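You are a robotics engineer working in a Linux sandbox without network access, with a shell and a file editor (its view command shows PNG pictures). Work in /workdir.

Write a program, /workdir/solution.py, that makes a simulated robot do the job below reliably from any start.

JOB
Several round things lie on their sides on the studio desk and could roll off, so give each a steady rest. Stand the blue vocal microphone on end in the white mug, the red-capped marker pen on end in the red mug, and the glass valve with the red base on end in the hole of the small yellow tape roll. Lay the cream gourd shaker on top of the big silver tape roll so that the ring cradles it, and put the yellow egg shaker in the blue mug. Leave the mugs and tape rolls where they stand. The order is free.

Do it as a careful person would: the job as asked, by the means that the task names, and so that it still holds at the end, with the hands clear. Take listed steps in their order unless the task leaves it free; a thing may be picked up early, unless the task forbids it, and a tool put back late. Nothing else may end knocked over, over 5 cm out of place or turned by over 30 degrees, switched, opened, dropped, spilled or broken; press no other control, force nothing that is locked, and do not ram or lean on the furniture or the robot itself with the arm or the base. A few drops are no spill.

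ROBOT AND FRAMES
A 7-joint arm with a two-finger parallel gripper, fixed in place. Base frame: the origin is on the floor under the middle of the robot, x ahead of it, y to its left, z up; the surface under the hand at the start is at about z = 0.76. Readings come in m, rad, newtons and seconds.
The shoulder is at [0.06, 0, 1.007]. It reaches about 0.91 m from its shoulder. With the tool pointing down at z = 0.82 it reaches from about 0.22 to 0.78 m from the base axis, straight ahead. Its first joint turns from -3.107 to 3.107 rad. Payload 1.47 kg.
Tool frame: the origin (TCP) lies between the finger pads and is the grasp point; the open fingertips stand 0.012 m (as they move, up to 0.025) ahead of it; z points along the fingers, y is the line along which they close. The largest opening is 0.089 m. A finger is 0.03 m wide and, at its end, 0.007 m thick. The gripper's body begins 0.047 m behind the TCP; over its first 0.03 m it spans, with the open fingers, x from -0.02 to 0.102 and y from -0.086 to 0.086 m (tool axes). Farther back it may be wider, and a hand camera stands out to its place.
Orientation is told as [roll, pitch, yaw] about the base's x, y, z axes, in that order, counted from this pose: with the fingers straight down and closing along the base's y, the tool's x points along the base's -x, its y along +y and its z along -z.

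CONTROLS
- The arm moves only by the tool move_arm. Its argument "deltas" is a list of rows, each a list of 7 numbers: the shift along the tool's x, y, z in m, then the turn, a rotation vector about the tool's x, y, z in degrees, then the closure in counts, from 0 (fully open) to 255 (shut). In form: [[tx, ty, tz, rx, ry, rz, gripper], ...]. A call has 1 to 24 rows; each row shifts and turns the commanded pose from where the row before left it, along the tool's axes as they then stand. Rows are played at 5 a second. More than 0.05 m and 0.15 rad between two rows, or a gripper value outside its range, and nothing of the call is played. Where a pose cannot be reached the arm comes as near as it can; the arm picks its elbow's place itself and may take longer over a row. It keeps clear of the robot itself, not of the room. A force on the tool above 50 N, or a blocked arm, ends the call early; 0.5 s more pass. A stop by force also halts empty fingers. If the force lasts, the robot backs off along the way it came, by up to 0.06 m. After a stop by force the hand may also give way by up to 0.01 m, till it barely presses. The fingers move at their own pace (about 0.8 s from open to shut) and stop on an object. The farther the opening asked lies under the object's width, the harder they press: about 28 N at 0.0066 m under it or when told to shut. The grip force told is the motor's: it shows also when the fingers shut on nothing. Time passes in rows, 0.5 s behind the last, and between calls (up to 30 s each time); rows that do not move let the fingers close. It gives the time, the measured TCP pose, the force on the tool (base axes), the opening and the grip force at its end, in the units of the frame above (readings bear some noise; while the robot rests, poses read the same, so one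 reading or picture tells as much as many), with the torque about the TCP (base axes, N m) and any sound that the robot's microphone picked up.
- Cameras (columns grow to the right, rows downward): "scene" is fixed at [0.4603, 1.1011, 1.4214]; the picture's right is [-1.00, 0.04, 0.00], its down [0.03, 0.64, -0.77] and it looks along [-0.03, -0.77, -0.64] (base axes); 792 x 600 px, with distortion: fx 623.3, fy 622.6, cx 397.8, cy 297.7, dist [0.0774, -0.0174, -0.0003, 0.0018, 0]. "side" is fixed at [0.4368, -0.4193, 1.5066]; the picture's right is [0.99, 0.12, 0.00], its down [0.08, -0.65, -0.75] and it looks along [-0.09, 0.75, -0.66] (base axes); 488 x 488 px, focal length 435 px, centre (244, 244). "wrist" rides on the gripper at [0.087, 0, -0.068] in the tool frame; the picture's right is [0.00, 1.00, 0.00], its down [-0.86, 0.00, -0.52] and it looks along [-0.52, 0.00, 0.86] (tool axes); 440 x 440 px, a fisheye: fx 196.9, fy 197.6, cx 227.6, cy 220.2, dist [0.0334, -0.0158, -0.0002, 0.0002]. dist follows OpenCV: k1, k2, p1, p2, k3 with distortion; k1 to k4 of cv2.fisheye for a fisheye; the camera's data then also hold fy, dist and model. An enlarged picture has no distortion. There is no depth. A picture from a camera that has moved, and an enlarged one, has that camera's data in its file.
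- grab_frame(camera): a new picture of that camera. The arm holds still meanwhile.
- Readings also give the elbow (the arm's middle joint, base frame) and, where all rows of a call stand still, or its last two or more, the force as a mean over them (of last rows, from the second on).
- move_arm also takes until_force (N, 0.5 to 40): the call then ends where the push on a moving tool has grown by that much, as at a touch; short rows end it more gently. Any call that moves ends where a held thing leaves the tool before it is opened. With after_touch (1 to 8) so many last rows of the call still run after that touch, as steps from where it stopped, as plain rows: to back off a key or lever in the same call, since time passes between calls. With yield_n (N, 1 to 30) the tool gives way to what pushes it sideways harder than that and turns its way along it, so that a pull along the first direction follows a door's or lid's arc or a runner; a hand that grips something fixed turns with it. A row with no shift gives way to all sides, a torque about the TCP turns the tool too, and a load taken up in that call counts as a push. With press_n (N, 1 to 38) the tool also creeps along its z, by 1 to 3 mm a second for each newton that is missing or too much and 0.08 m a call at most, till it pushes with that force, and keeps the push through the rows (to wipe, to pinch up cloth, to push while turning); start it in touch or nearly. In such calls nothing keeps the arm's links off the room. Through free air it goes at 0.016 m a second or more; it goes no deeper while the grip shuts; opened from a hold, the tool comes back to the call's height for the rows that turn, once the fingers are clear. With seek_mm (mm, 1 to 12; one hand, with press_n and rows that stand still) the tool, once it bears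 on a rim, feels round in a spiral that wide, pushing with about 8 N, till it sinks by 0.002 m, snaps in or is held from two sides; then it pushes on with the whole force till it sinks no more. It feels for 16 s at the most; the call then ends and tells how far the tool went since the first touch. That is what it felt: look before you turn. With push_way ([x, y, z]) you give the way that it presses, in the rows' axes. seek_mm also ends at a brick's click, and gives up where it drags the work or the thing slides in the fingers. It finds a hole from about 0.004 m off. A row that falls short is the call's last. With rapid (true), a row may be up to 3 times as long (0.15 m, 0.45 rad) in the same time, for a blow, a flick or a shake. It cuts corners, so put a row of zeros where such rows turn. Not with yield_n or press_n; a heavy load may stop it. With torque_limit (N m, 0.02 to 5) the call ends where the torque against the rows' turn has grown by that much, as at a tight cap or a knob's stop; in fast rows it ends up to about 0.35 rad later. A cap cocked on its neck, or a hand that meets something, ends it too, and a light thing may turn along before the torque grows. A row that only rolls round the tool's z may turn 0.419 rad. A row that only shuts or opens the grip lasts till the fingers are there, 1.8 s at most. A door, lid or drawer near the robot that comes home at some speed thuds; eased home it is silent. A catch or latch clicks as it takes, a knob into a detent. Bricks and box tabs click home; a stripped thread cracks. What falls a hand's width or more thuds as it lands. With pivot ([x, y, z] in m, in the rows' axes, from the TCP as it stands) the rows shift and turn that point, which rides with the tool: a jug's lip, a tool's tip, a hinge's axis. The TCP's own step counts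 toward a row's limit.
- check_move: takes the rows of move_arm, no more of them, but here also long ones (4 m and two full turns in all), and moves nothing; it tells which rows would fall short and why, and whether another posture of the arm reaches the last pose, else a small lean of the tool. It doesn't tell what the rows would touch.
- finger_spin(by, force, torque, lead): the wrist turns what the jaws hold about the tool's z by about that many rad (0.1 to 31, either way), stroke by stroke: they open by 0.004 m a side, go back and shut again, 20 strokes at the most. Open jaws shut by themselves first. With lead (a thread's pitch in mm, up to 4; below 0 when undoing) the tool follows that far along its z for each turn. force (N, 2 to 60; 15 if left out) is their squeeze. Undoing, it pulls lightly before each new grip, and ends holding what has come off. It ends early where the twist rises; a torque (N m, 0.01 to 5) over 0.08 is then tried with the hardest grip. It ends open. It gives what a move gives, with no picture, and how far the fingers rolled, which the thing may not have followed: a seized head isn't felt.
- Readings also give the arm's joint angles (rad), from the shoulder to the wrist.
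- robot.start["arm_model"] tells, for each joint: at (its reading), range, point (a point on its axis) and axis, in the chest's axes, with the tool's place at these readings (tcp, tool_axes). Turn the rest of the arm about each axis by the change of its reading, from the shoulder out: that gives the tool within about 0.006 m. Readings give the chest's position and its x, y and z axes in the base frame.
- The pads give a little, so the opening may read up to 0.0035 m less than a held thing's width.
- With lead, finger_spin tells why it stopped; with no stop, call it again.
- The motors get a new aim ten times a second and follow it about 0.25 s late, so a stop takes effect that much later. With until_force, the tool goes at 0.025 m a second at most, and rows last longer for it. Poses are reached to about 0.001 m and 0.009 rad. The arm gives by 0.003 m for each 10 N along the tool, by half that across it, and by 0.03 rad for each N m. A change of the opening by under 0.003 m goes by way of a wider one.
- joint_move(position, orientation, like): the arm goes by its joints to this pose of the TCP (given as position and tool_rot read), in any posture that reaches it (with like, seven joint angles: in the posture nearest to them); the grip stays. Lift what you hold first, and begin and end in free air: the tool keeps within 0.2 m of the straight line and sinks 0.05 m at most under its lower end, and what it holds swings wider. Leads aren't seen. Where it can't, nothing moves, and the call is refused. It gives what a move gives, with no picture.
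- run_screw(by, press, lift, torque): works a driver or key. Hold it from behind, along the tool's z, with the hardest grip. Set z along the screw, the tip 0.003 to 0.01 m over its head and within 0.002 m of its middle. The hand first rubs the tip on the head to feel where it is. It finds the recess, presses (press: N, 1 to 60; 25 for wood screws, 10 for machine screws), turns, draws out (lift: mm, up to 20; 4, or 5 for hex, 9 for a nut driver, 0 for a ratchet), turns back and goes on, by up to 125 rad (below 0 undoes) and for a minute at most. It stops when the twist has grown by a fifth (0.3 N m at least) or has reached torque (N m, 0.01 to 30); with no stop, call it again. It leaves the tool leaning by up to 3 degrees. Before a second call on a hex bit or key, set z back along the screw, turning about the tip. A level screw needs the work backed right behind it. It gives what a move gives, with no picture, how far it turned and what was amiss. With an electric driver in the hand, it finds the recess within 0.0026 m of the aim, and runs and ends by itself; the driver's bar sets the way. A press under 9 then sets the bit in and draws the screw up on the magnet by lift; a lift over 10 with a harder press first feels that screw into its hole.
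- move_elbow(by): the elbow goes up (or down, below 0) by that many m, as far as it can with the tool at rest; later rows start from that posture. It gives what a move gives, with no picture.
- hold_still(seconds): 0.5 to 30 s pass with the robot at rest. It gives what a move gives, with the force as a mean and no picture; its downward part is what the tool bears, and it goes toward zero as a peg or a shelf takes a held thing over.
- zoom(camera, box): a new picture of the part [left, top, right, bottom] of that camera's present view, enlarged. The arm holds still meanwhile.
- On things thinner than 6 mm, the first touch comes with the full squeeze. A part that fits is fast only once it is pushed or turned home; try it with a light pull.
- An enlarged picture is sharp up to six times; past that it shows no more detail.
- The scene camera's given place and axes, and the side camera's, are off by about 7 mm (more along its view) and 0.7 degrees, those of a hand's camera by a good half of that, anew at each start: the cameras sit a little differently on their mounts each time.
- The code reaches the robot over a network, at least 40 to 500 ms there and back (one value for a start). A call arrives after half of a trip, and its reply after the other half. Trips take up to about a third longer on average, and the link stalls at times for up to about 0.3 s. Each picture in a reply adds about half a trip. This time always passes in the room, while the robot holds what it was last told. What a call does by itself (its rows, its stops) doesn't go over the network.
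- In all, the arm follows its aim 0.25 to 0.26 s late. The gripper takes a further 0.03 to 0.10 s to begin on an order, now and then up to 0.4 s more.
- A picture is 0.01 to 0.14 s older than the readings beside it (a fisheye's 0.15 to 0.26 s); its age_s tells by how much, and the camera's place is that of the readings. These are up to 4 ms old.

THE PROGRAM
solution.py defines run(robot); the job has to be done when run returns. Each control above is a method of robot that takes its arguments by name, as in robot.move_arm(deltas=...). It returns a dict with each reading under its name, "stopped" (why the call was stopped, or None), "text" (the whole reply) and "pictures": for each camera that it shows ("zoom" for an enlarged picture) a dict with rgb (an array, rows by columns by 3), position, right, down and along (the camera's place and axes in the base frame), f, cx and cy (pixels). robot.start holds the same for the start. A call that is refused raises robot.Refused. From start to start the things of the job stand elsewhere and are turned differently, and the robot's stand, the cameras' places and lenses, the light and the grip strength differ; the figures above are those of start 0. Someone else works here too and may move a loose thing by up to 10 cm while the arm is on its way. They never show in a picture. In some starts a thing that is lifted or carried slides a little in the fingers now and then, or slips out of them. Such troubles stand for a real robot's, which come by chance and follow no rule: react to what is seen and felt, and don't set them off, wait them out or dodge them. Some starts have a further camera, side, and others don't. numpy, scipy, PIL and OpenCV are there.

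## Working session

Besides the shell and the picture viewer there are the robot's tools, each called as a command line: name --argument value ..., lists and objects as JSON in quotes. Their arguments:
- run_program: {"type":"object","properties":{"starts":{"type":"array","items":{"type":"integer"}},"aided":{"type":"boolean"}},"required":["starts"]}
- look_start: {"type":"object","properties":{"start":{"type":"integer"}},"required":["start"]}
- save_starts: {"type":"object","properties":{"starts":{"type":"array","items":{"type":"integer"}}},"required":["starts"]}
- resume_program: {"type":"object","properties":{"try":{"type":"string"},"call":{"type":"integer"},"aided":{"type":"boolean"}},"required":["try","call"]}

Start 0 reads:
clock: 0.0
position: [0.1501, 0.485, 1.0967]
tool_rot: [0.0, 0.0, 0.0]
force: [0.1, -0.4, 0.8]
torque: [-0.01, 0.01, 0.01]
grip_width: 0.0887
gripper_force: 0.1
joint angles: [1.379, 0.058, 0.009, 1.602, 0.0, 1.482, -1.754]
elbow: [0.073, 0.0673, 1.2963]
chest position: [0.0, 0.0001, 1.007]
chest axes: [[1.0, 0.0002, 0.0], [-0.0002, 1.0, 0.0], [0.0, 0.0, 1.0]]
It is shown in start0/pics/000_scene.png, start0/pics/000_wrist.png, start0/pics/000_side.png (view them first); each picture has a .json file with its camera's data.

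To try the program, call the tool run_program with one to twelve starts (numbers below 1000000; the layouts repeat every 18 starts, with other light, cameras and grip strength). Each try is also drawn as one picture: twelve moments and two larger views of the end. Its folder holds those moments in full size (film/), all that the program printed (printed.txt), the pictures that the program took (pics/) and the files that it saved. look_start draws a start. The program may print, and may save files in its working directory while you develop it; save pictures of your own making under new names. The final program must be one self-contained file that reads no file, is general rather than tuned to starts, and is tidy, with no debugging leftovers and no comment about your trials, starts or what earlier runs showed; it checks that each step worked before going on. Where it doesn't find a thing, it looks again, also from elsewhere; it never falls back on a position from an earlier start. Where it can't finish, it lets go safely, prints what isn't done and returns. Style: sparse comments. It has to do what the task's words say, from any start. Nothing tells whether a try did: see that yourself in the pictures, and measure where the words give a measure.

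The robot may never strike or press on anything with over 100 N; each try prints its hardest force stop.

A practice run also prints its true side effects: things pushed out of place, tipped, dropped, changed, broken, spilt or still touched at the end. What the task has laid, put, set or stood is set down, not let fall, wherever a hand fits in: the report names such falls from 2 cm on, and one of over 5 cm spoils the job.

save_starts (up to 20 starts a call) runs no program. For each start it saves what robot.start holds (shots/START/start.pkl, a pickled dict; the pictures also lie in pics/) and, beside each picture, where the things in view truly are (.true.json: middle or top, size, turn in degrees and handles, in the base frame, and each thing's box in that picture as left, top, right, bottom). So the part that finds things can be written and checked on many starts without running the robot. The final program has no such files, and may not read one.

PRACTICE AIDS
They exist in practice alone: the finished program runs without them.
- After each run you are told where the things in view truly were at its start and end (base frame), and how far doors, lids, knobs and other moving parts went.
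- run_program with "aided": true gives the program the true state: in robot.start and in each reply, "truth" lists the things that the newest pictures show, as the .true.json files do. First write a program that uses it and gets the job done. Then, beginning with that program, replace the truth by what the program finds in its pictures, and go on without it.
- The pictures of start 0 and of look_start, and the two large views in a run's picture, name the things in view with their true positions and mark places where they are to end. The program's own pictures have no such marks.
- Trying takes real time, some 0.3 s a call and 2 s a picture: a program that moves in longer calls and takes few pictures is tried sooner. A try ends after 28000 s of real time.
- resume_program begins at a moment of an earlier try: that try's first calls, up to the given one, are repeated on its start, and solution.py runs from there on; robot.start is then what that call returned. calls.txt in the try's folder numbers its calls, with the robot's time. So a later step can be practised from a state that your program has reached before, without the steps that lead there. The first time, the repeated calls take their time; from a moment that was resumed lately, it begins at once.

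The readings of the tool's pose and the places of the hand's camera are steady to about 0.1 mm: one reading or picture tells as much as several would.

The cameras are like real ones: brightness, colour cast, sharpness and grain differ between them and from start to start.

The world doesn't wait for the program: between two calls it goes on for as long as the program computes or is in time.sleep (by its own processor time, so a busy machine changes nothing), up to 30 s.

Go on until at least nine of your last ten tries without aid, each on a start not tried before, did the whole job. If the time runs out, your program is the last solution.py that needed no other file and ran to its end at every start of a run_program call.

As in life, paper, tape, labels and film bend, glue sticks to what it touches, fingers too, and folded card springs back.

```bash
cd /workdir; ls -laR . | head -50; cat start0/pics/*.json; nproc; free -g; python3 -c "import cv2, scipy, numpy; print(cv2.__version__, scipy.__version__, numpy.__version__)"; pip list 2>/dev/null
```

```text
.:
total 16
drwxr-xr-x  4 agent agent 4096 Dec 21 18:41 .
drwxr-xr-x 22 root  root  4096 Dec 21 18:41 ..
drwxr-xr-x  2 agent agent 4096 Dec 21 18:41 pics
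drwxr-xr-x  3 agent agent 4096 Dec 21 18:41 start0

./pics:
total 8
drwxr-xr-x 2 agent agent 4096 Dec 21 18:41 .
drwxr-xr-x 4 agent agent 4096 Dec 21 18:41 ..

./start0:
total 12
drwxr-xr-x 3 agent agent 4096 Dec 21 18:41 .
drwxr-xr-x 4 agent agent 4096 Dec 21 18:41 ..
drwxr-xr-x 2 agent agent 4096 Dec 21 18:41 pics

./start0/pics:
total 1216
drwxr-xr-x 2 agent agent   4096 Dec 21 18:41 .
drwxr-xr-x 3 agent agent   4096 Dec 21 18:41 ..
-rw-r--r-- 1 agent agent    276 Jan  1  1970 000_scene.json
-rw-r--r-- 1 agent agent 601927 Jan  1  1970 000_scene.png
-rw-r--r-- 1 agent agent    197 Jan  1  1970 000_side.json
-rw-r--r-- 1 agent agent 371344 Jan  1  1970 000_side.png
-rw-r--r-- 1 agent agent    272 Jan  1  1970 000_wrist.json
-rw-r--r-- 1 agent agent 247988 Jan  1  1970 000_wrist.png
{"position": [0.4603, 1.1011, 1.4214], "right": [-0.9992, 0.0409, 0.0], "down": [0.0261, 0.637, -0.7704], "along": [-0.0315, -0.7698, -0.6375], "f": 623.3, "cx": 397.8, "cy": 297.7, "fy": 622.6, "dist": [0.0774, -0.0174, -0.0003, 0.0018, 0], "model": "radial", "age_s": 0.115}{"position": [0.4368, -0.4193, 1.5066], "right": [0.9927, 0.1207, 0.0], "down": [0.0794, -0.6533, -0.753], "along": [-0.0909, 0.7475, -0.6581], "f": 435.0, "cx": 244.0, "cy": 244.0, "age_s": 0.111}{"position": [0.063, 0.4846, 1.1635], "right": [-0.0004, 1.0, 0.0011], "down": [0.8554, -0.0002, 0.5181], "along": [0.5181, 0.0012, -0.8554], "f": 196.9, "cx": 227.6, "cy": 220.2, "fy": 197.6, "dist": [0.0334, -0.0158, -0.0002, 0.0002], "model": "fisheye", "age_s": 0.238}2
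               total        used        free      shared  buff/cache   available
Mem:               3           0           3           0           0           3
Swap:              0           0           0
4.12.0 1.16.1 2.3.5
```

View /workdir/start0/pics/000_scene.png

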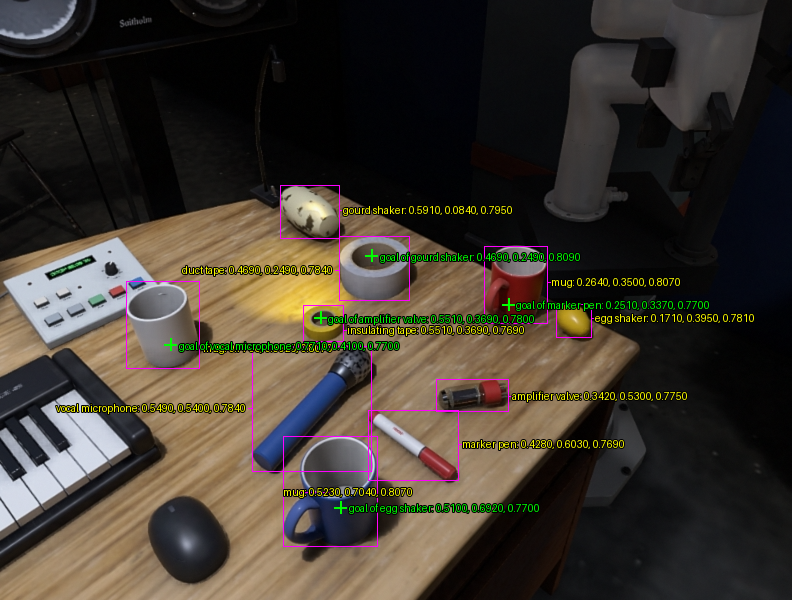

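View /workdir/start0/pics/000_wrist.png

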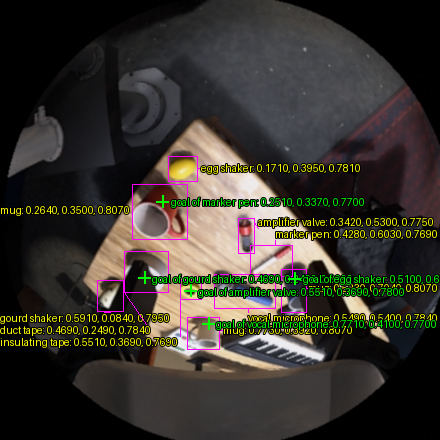

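View /workdir/start0/pics/000_side.png

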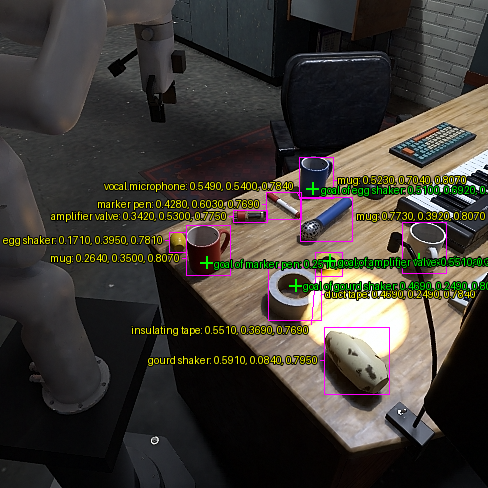

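save_starts --starts '[0,1,2,3,4,5,6,7,8,9,10,11,12,13,14,15,16,17]'

```text
shots/0: start.pkl, pics/000_scene.true.json, pics/000_wrist.true.json, pics/000_side.true.json
shots/1: start.pkl, pics/000_scene.true.json, pics/000_wrist.true.json, pics/000_side.true.json
shots/2: start.pkl, pics/000_scene.true.json, pics/000_wrist.true.json, pics/000_side.true.json
shots/3: start.pkl, pics/000_scene.true.json, pics/000_wrist.true.json, pics/000_side.true.json
shots/4: start.pkl, pics/000_scene.true.json, pics/000_wrist.true.json, pics/000_side.true.json
shots/5: start.pkl, pics/000_scene.true.json, pics/000_wrist.true.json, pics/000_side.true.json
shots/6: start.pkl, pics/000_scene.true.json, pics/000_wrist.true.json, pics/000_side.true.json
shots/7: start.pkl, pics/000_scene.true.json, pics/000_wrist.true.json, pics/000_side.true.json
shots/8: start.pkl, pics/000_scene.true.json, pics/000_wrist.true.json, pics/000_side.true.json
shots/9: start.pkl, pics/000_scene.true.json, pics/000_wrist.true.json, pics/000_side.true.json
shots/10: start.pkl, pics/000_scene.true.json, pics/000_wrist.true.json, pics/000_side.true.json
shots/11: start.pkl, pics/000_scene.true.json, pics/000_wrist.true.json, pics/000_side.true.json
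shots/12: start.pkl, pics/000_scene.true.json, pics/000_wrist.true.json, pics/000_side.true.json
shots/13: start.pkl, pics/000_scene.true.json, pics/000_wrist.true.json, pics/000_side.true.json
shots/14: start.pkl, pics/000_scene.true.json, pics/000_wrist.true.json, pics/000_side.true.json
shots/15: start.pkl, pics/000_scene.true.json, pics/000_wrist.true.json, pics/000_side.true.json
shots/16: start.pkl, pics/000_scene.true.json, pics/000_wrist.true.json, pics/000_side.true.json
shots/17: start.pkl, pics/000_scene.true.json, pics/000_wrist.true.json, pics/000_side.true.json
```

```bash
cd /workdir; ls shots/0 shots/0/pics; cat shots/0/pics/000_scene.true.json; python3 -c "
import pickle
s=pickle.load(open('shots/0/start.pkl','rb'))
for k,v in s.items():
    if k=='pictures':
        for c,p in v.items(): print(c,{a:(b if a!='rgb' else b.shape) for a,b in p.items()})
    else: print(k,repr(v))
"; python3 --version; python3 -c "import torch" ; python3 -c "import sklearn"; python3 -c "import matplotlib"; python3 -c "import numba"; which gcc g++ cc; python3 -c "
import pkgutil; print([m.name for m in pkgutil.iter_modules() if 'site-packages' in str(m.module_finder) or 'dist-packages' in str(m.module_finder)])"; lscpu | head -40
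```

```text
shots/0:
pics
start.pkl

shots/0/pics:
000_scene.json
000_scene.png
000_scene.true.json
000_side.json
000_side.png
000_side.true.json
000_wrist.json
000_wrist.png
000_wrist.true.json
{"time_s": 0.0, "things": [{"name": "gourd shaker", "centre": [0.591, 0.084, 0.795], "size": [0.136, 0.07, 0.07], "yaw": 128.0, "tilt": 0, "foot_top_z": [0.76, 0.83], "box": [280, 185, 339, 238]}, {"name": "duct tape", "centre": [0.469, 0.249, 0.784], "size": [0.115, 0.115, 0.048], "yaw": 99.0, "tilt": 0, "foot_top_z": [0.76, 0.808], "box": [339, 236, 409, 300]}, {"name": "egg shaker", "centre": [0.171, 0.395, 0.781], "size": [0.045, 0.055, 0.043], "yaw": -160.0, "tilt": 0, "foot_top_z": [0.76, 0.803], "box": [556, 304, 591, 337]}, {"name": "mug", "centre": [0.523, 0.704, 0.807], "size": [0.116, 0.078, 0.095], "yaw": 45.0, "tilt": 0, "foot_top_z": [0.76, 0.855], "handles": [[0.561, 0.742, 0.815]], "box": [283, 436, 377, 546]}, {"name": "marker pen", "centre": [0.428, 0.603, 0.769], "size": [0.135, 0.02, 0.018], "yaw": 135.0, "tilt": 0, "foot_top_z": [0.76, 0.778], "box": [368, 410, 458, 480]}, {"name": "mug", "centre": [0.264, 0.35, 0.807], "size": [0.116, 0.078, 0.095], "yaw": 45.0, "tilt": 0, "foot_top_z": [0.76, 0.855], "handles": [[0.301, 0.388, 0.815]], "box": [484, 246, 547, 323]}, {"name": "vocal microphone", "centre": [0.549, 0.54, 0.784], "size": [0.048, 0.211, 0.048], "yaw": -35.0, "tilt": 0, "foot_top_z": [0.759, 0.808], "box": [252, 346, 371, 471]}, {"name": "mug", "centre": [0.773, 0.392, 0.807], "size": [0.116, 0.078, 0.095], "yaw": -83.0, "tilt": 0, "foot_top_z": [0.76, 0.855], "handles": [[0.779, 0.339, 0.815]], "box": [126, 281, 199, 368]}, {"name": "amplifier valve", "centre": [0.342, 0.53, 0.775], "size": [0.032, 0.095, 0.03], "yaw": 99.0, "tilt": 0, "foot_top_z":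 [0.76, 0.791], "box": [436, 379, 508, 411]}, {"name": "insulating tape", "centre": [0.551, 0.369, 0.769], "size": [0.062, 0.062, 0.019], "yaw": -34.0, "tilt": 0, "foot_top_z": [0.76, 0.779], "box": [303, 305, 343, 341]}]}stopped None
text 'clock: 0.0\nposition: [0.1501, 0.485, 1.0967]\ntool_rot: [0.0, 0.0, 0.0]\nforce: [0.1, -0.4, 0.8]\ntorque: [-0.01, 0.01, 0.01]\ngrip_width: 0.0887\ngripper_force: 0.1\njoint angles: [1.379, 0.058, 0.009, 1.602, 0.0, 1.482, -1.754]\nelbow: [0.073, 0.0673, 1.2963]\nchest position: [0.0, 0.0001, 1.007]\nchest axes: [[1.0, 0.0002, 0.0], [-0.0002, 1.0, 0.0], [0.0, 0.0, 1.0]]'
clock 0.0
position [0.1501, 0.485, 1.0967]
tool_rot [0.0, 0.0, 0.0]
force [0.1, -0.4, 0.8]
torque [-0.01, 0.01, 0.01]
grip_width 0.0887
gripper_force 0.1
joint angles [1.379, 0.058, 0.009, 1.602, 0.0, 1.482, -1.754]
elbow [0.073, 0.0673, 1.2963]
chest position [0.0, 0.0001, 1.007]
chest axes [[1.0, 0.0002, 0.0], [-0.0002, 1.0, 0.0], [0.0, 0.0, 1.0]]
scene {'position': array([0.4603, 1.1011, 1.4214]), 'right': array([-0.9992,  0.0409,  0.    ]), 'down': array([ 0.0261,  0.637 , -0.7704]), 'along': array([-0.0315, -0.7698, -0.6375]), 'f': 623.3, 'cx': 397.8, 'cy': 297.7, 'fy': 622.6, 'dist': array([ 0.0774, -0.0174, -0.0003,  0.0018,  0.    ]), 'model': 'radial', 'age_s': 0.115, 'rgb': (600, 792, 3)}
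wrist {'position': array([0.063 , 0.4846, 1.1635]), 'right': array([-4.0e-04,  1.0e+00,  1.1e-03]), 'down': array([ 8.554e-01, -2.000e-04,  5.181e-01]), 'along': array([ 0.5181,  0.0012, -0.8554]), 'f': 196.9, 'cx': 227.6, 'cy': 220.2, 'fy': 197.6, 'dist': array([ 0.0334, -0.0158, -0.0002,  0.0002]), 'model': 'fisheye', 'age_s': 0.238, 'rgb': (440, 440, 3)}
side {'position': array([ 0.4368, -0.4193,  1.5066]), 'right': array([0.9927, 0.1207, 0.    ]), 'down': array([ 0.0794, -0.6533, -0.753 ]), 'along': array([-0.0909,  0.7475, -0.6581]), 'f': 435.0, 'cx': 244.0, 'cy': 244.0, 'age_s': 0.111, 'rgb': (488, 488, 3)}
arm_model {'at': [1.37916, 0.05742, 0.00803, 1.60204, -0.00052, 1.48213, -1.75458], 'range': [[-3.05433, 3.05433], [-2.02458, 2.05949], [-3.05433, 3.05433], [-0.05236, 3.15905], [-3.05433, 3.05433], [-1.65806, 3.10669], [-3.05433, 3.05433]], 'point': [[0.06, 0.0, 0.0], [0.06, 0.0, 0.0], [0.0632, 0.0165, 0.2925], [0.0728, 0.0681, 0.2895], [0.1364, 0.4102, 0.3364], [0.1364, 0.4102, 0.3364], [0.1503, 0.4849, 0.2394]], 'axis': [[0.0, 0.0, 1.0], [-0.9817, 0.1905, 0.0], [0.0109, 0.0564, 0.9983], [-0.9832, 0.1827, 0.0005], [0.1819, 0.9793, -0.0886], [-0.9832, 0.1826, -0.0001], [0.0001, 0.0, -1.0]], 'slides': [False, False, False, False, False, False, False], 'tcp': [0.1503, 0.4849, 0.0896], 'tool_axes': [[-1.0, -0.0002, -0.0001], [-0.0002, 1.0, 0.0], [0.0001, 0.0, -1.0]]}
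Python 3.13.15
['OpenGL', 'PIL', 'absl', 'etils', 'fsspec', 'glfw', 'importlib_resources', 'mujoco', 'numpy', 'scipy', 'typing_extensions', 'zipp']Traceback (most recent call last):
  File "<string>", line 1, in <module>
    import torch
ModuleNotFoundError: No module named 'torch'
Traceback (most recent call last):
  File "<string>", line 1, in <module>
    import sklearn
ModuleNotFoundError: No module named 'sklearn'
Traceback (most recent call last):
  File "<string>", line 1, in <module>
    import matplotlib
ModuleNotFoundError: No module named 'matplotlib'
Traceback (most recent call last):
  File "<string>", line 1, in <module>
    import numba
ModuleNotFoundError: No module named 'numba'
which: no gcc in (/usr/local/sbin:/usr/local/bin:/usr/sbin:/usr/bin:/sbin:/bin)
which: no g++ in (/usr/local/sbin:/usr/local/bin:/usr/sbin:/usr/bin:/sbin:/bin)
which: no cc in (/usr/local/sbin:/usr/local/bin:/usr/sbin:/usr/bin:/sbin:/bin)
bash: lscpu: command not found
```

```bash
cd /workdir; mkdir -p dev v; cat > dev/mont.py <<'E'
import sys,pickle,numpy as np,cv2
def load(s): return pickle.load(open(f'/workdir/shots/{s}/start.pkl','rb'))
def mont(ims,cols,path):
    h=max(i.shape[0] for i in ims);w=max(i.shape[1] for i in ims)
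    rows=(len(ims)+cols-1)//cols
    M=np.zeros((rows*h,cols*w,3),np.uint8)
    for k,i in enumerate(ims):
        M[k//cols*h:k//cols*h+i.shape[0],k%cols*w:k%cols*w+i.shape[1]]=i
    cv2.imwrite(path,M[...,::-1])
if __name__=='__main__':
    for g in range(3):
        mont([load(s)['pictures']['scene']['rgb'] for s in range(g*6,g*6+6)],2,f'/workdir/v/scene{g}.png')
    mont([load(s)['pictures']['wrist']['rgb'] for s in range(0,12)],4,f'/workdir/v/wrist.png')
    mont([load(s)['pictures']['side']['rgb'] for s in range(0,12)],4,f'/workdir/v/side.png')
E
python3 dev/mont.py; python3 - <<'E'
import json,pickle,numpy as np
for s in range(18):
    st=pickle.load(open(f'shots/{s}/start.pkl','rb'))
    print(s,st['position'],st['tool_rot'],st['chest position'],st['arm_model']['point'][0],{c:(np.round(p['position'],2).tolist(),p['rgb'].shape[:2],p['f']) for c,p in st['pictures'].items()})
    T={}
    for c in ['scene','side','wrist']:
        for t in json.load(open(f'shots/{s}/pics/000_{c}.true.json'))['things']:
            T.setdefault((t['name'],tuple(t['centre'])),[t,[]])[1].append(c[:2])
    for k in sorted(T):
        t,cs=T[k];print('    ',t['name'],t['centre'],t['size'],t['yaw'],t['tilt'],cs, round(np.hypot(t['centre'][0]-.06,t['centre'][1]),2))
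E
```

```text
0 [0.1501, 0.485, 1.0967] [0.0, 0.0, 0.0] [0.0, 0.0001, 1.007] [0.06, 0.0, 0.0] {'scene': ([0.46, 1.1, 1.42], (600, 792), 623.3), 'wrist': ([0.06, 0.48, 1.16], (440, 440), 196.9), 'side': ([0.44, -0.42, 1.51], (488, 488), 435.0)}
     amplifier valve [0.342, 0.53, 0.775] [0.032, 0.095, 0.03] 99.0 0 ['sc', 'si', 'wr'] 0.6
     duct tape [0.469, 0.249, 0.784] [0.115, 0.115, 0.048] 99.0 0 ['sc', 'si', 'wr'] 0.48
     egg shaker [0.171, 0.395, 0.781] [0.045, 0.055, 0.043] -160.0 0 ['sc', 'si', 'wr'] 0.41
     gourd shaker [0.591, 0.084, 0.795] [0.136, 0.07, 0.07] 128.0 0 ['sc', 'si', 'wr'] 0.54
     insulating tape [0.551, 0.369, 0.769] [0.062, 0.062, 0.019] -34.0 0 ['sc', 'si', 'wr'] 0.61
     marker pen [0.428, 0.603, 0.769] [0.135, 0.02, 0.018] 135.0 0 ['sc', 'si', 'wr'] 0.71
     mug [0.264, 0.35, 0.807] [0.116, 0.078, 0.095] 45.0 0 ['sc', 'si', 'wr'] 0.41
     mug [0.523, 0.704, 0.807] [0.116, 0.078, 0.095] 45.0 0 ['sc', 'si', 'wr'] 0.84
     mug [0.773, 0.392, 0.807] [0.116, 0.078, 0.095] -83.0 0 ['sc', 'si', 'wr'] 0.81
     vocal microphone [0.549, 0.54, 0.784] [0.048, 0.211, 0.048] -35.0 0 ['sc', 'si', 'wr'] 0.73
1 [0.3466, 0.2769, 1.151] [0.0, 0.0, 0.0] [0.0, 0.0002, 1.007] [0.06, 0.0, 0.0] {'scene': ([0.83, 0.83, 1.57], (600, 792), 643.9), 'wrist': ([0.26, 0.28, 1.22], (440, 440), 196.9), 'side': ([0.26, 1.03, 1.88], (488, 488), 666.2)}
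     amplifier valve [0.423, 0.321, 0.775] [0.032, 0.095, 0.03] 126.0 0 ['sc', 'si', 'wr'] 0.48
     duct tape [0.515, 0.04, 0.784] [0.115, 0.115, 0.048] 134.0 0 ['sc', 'si', 'wr'] 0.46
     egg shaker [0.307, 0.34, 0.781] [0.045, 0.055, 0.043] -97.0 0 ['sc', 'si', 'wr'] 0.42
     gourd shaker [0.829, 0.068, 0.795] [0.136, 0.07, 0.07] 115.0 0 ['sc', 'si', 'wr'] 0.77
     insulating tape [0.593, 0.256, 0.769] [0.062, 0.062, 0.019] -135.0 0 ['sc', 'si', 'wr'] 0.59
     marker pen [0.322, 0.463, 0.769] [0.135, 0.02, 0.018] -21.0 0 ['sc', 'si', 'wr'] 0.53
     mug [0.364, 0.19, 0.807] [0.116, 0.078, 0.095] 21.0 0 ['sc', 'si', 'wr'] 0.36
     mug [0.549, 0.608, 0.807] [0.116, 0.078, 0.095] 45.0 0 ['sc', 'si', 'wr'] 0.78
     mug [0.765, 0.305, 0.807] [0.116, 0.078, 0.095] 20.0 0 ['sc', 'si', 'wr'] 0.77
     vocal microphone [0.573, 0.421, 0.784] [0.048, 0.211, 0.048] -128.0 0 ['sc', 'si', 'wr'] 0.66
2 [0.3655, 0.122, 1.0937] [0.0, 0.0, 0.0] [0.0, 0.0, 1.0072] [0.06, 0.0, 0.0] {'scene': ([1.25, 0.3, 1.43], (600, 792), 587.7), 'wrist': ([0.28, 0.12, 1.16], (440, 440), 196.9), 'side': ([0.13, 0.61, 1.43], (488, 488), 376.8)}
     amplifier valve [0.407, 0.162, 0.775] [0.032, 0.095, 0.03] 163.0 0 ['sc', 'si', 'wr'] 0.38
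     duct tape [0.416, -0.181, 0.784] [0.115, 0.115, 0.048] -96.0 0 ['sc', 'si', 'wr'] 0.4
     egg shaker [0.523, 0.133, 0.781] [0.045, 0.055, 0.043] -67.0 0 ['sc', 'si', 'wr'] 0.48
     gourd shaker [0.385, -0.373, 0.795] [0.136, 0.07, 0.07] -82.0 0 ['sc', 'si', 'wr'] 0.49
     insulating tape [0.652, -0.089, 0.769] [0.062, 0.062, 0.019] -167.0 0 ['sc', 'si', 'wr'] 0.6
     marker pen [0.741, 0.177, 0.769] [0.135, 0.02, 0.018] 135.0 0 ['sc', 'si', 'wr'] 0.7
     mug [0.432, 0.011, 0.807] [0.116, 0.078, 0.095] -156.0 0 ['sc', 'si', 'wr'] 0.37
     mug [0.773, -0.241, 0.807] [0.116, 0.078, 0.095] 157.0 0 ['sc', 'si', 'wr'] 0.75
     mug [0.873, 0.17, 0.807] [0.116, 0.078, 0.095] 0.0 0 ['sc', 'si', 'wr'] 0.83
     vocal microphone [0.811, 0.023, 0.784] [0.048, 0.211, 0.048] -105.0 0 ['sc', 'si', 'wr'] 0.75
3 [0.3907, -0.0714, 1.1207] [0.0, 0.0, 0.0] [0.0001, 0.0001, 1.0071] [0.06, 0.0, 0.0] {'scene': ([0.82, 0.98, 1.43], (600, 792), 645.8), 'wrist': ([0.31, -0.07, 1.19], (440, 440), 196.9), 'side': ([-0.31, 1.0, 1.6], (488, 488), 576.8)}
     amplifier valve [0.39, 0.361, 0.775] [0.032, 0.095, 0.03] 86.0 0 ['sc', 'si', 'wr'] 0.49
     duct tape [0.427, 0.079, 0.784] [0.115, 0.115, 0.048] 14.0 0 ['sc', 'si', 'wr'] 0.38
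     egg shaker [0.196, 0.316, 0.781] [0.045, 0.055, 0.043] -39.0 0 ['sc', 'si', 'wr'] 0.34
     gourd shaker [0.781, 0.052, 0.795] [0.136, 0.07, 0.07] -49.0 0 ['sc', 'si', 'wr'] 0.72
     insulating tape [0.573, 0.275, 0.769] [0.062, 0.062, 0.019] -135.0 0 ['sc', 'si', 'wr'] 0.58
     marker pen [0.414, 0.516, 0.769] [0.135, 0.02, 0.018] 106.0 0 ['sc', 'si', 'wr'] 0.63
     mug [0.326, 0.173, 0.807] [0.116, 0.078, 0.095] 46.0 0 ['sc', 'si', 'wr'] 0.32
     mug [0.478, 0.592, 0.807] [0.116, 0.078, 0.095] -49.0 0 ['sc', 'si', 'wr'] 0.72
     mug [0.742, 0.24, 0.807] [0.116, 0.078, 0.095] 42.0 0 ['sc', 'si', 'wr'] 0.72Traceback (most recent call last):
  File "<stdin>", line 10, in <module>
KeyError: 'size'
```

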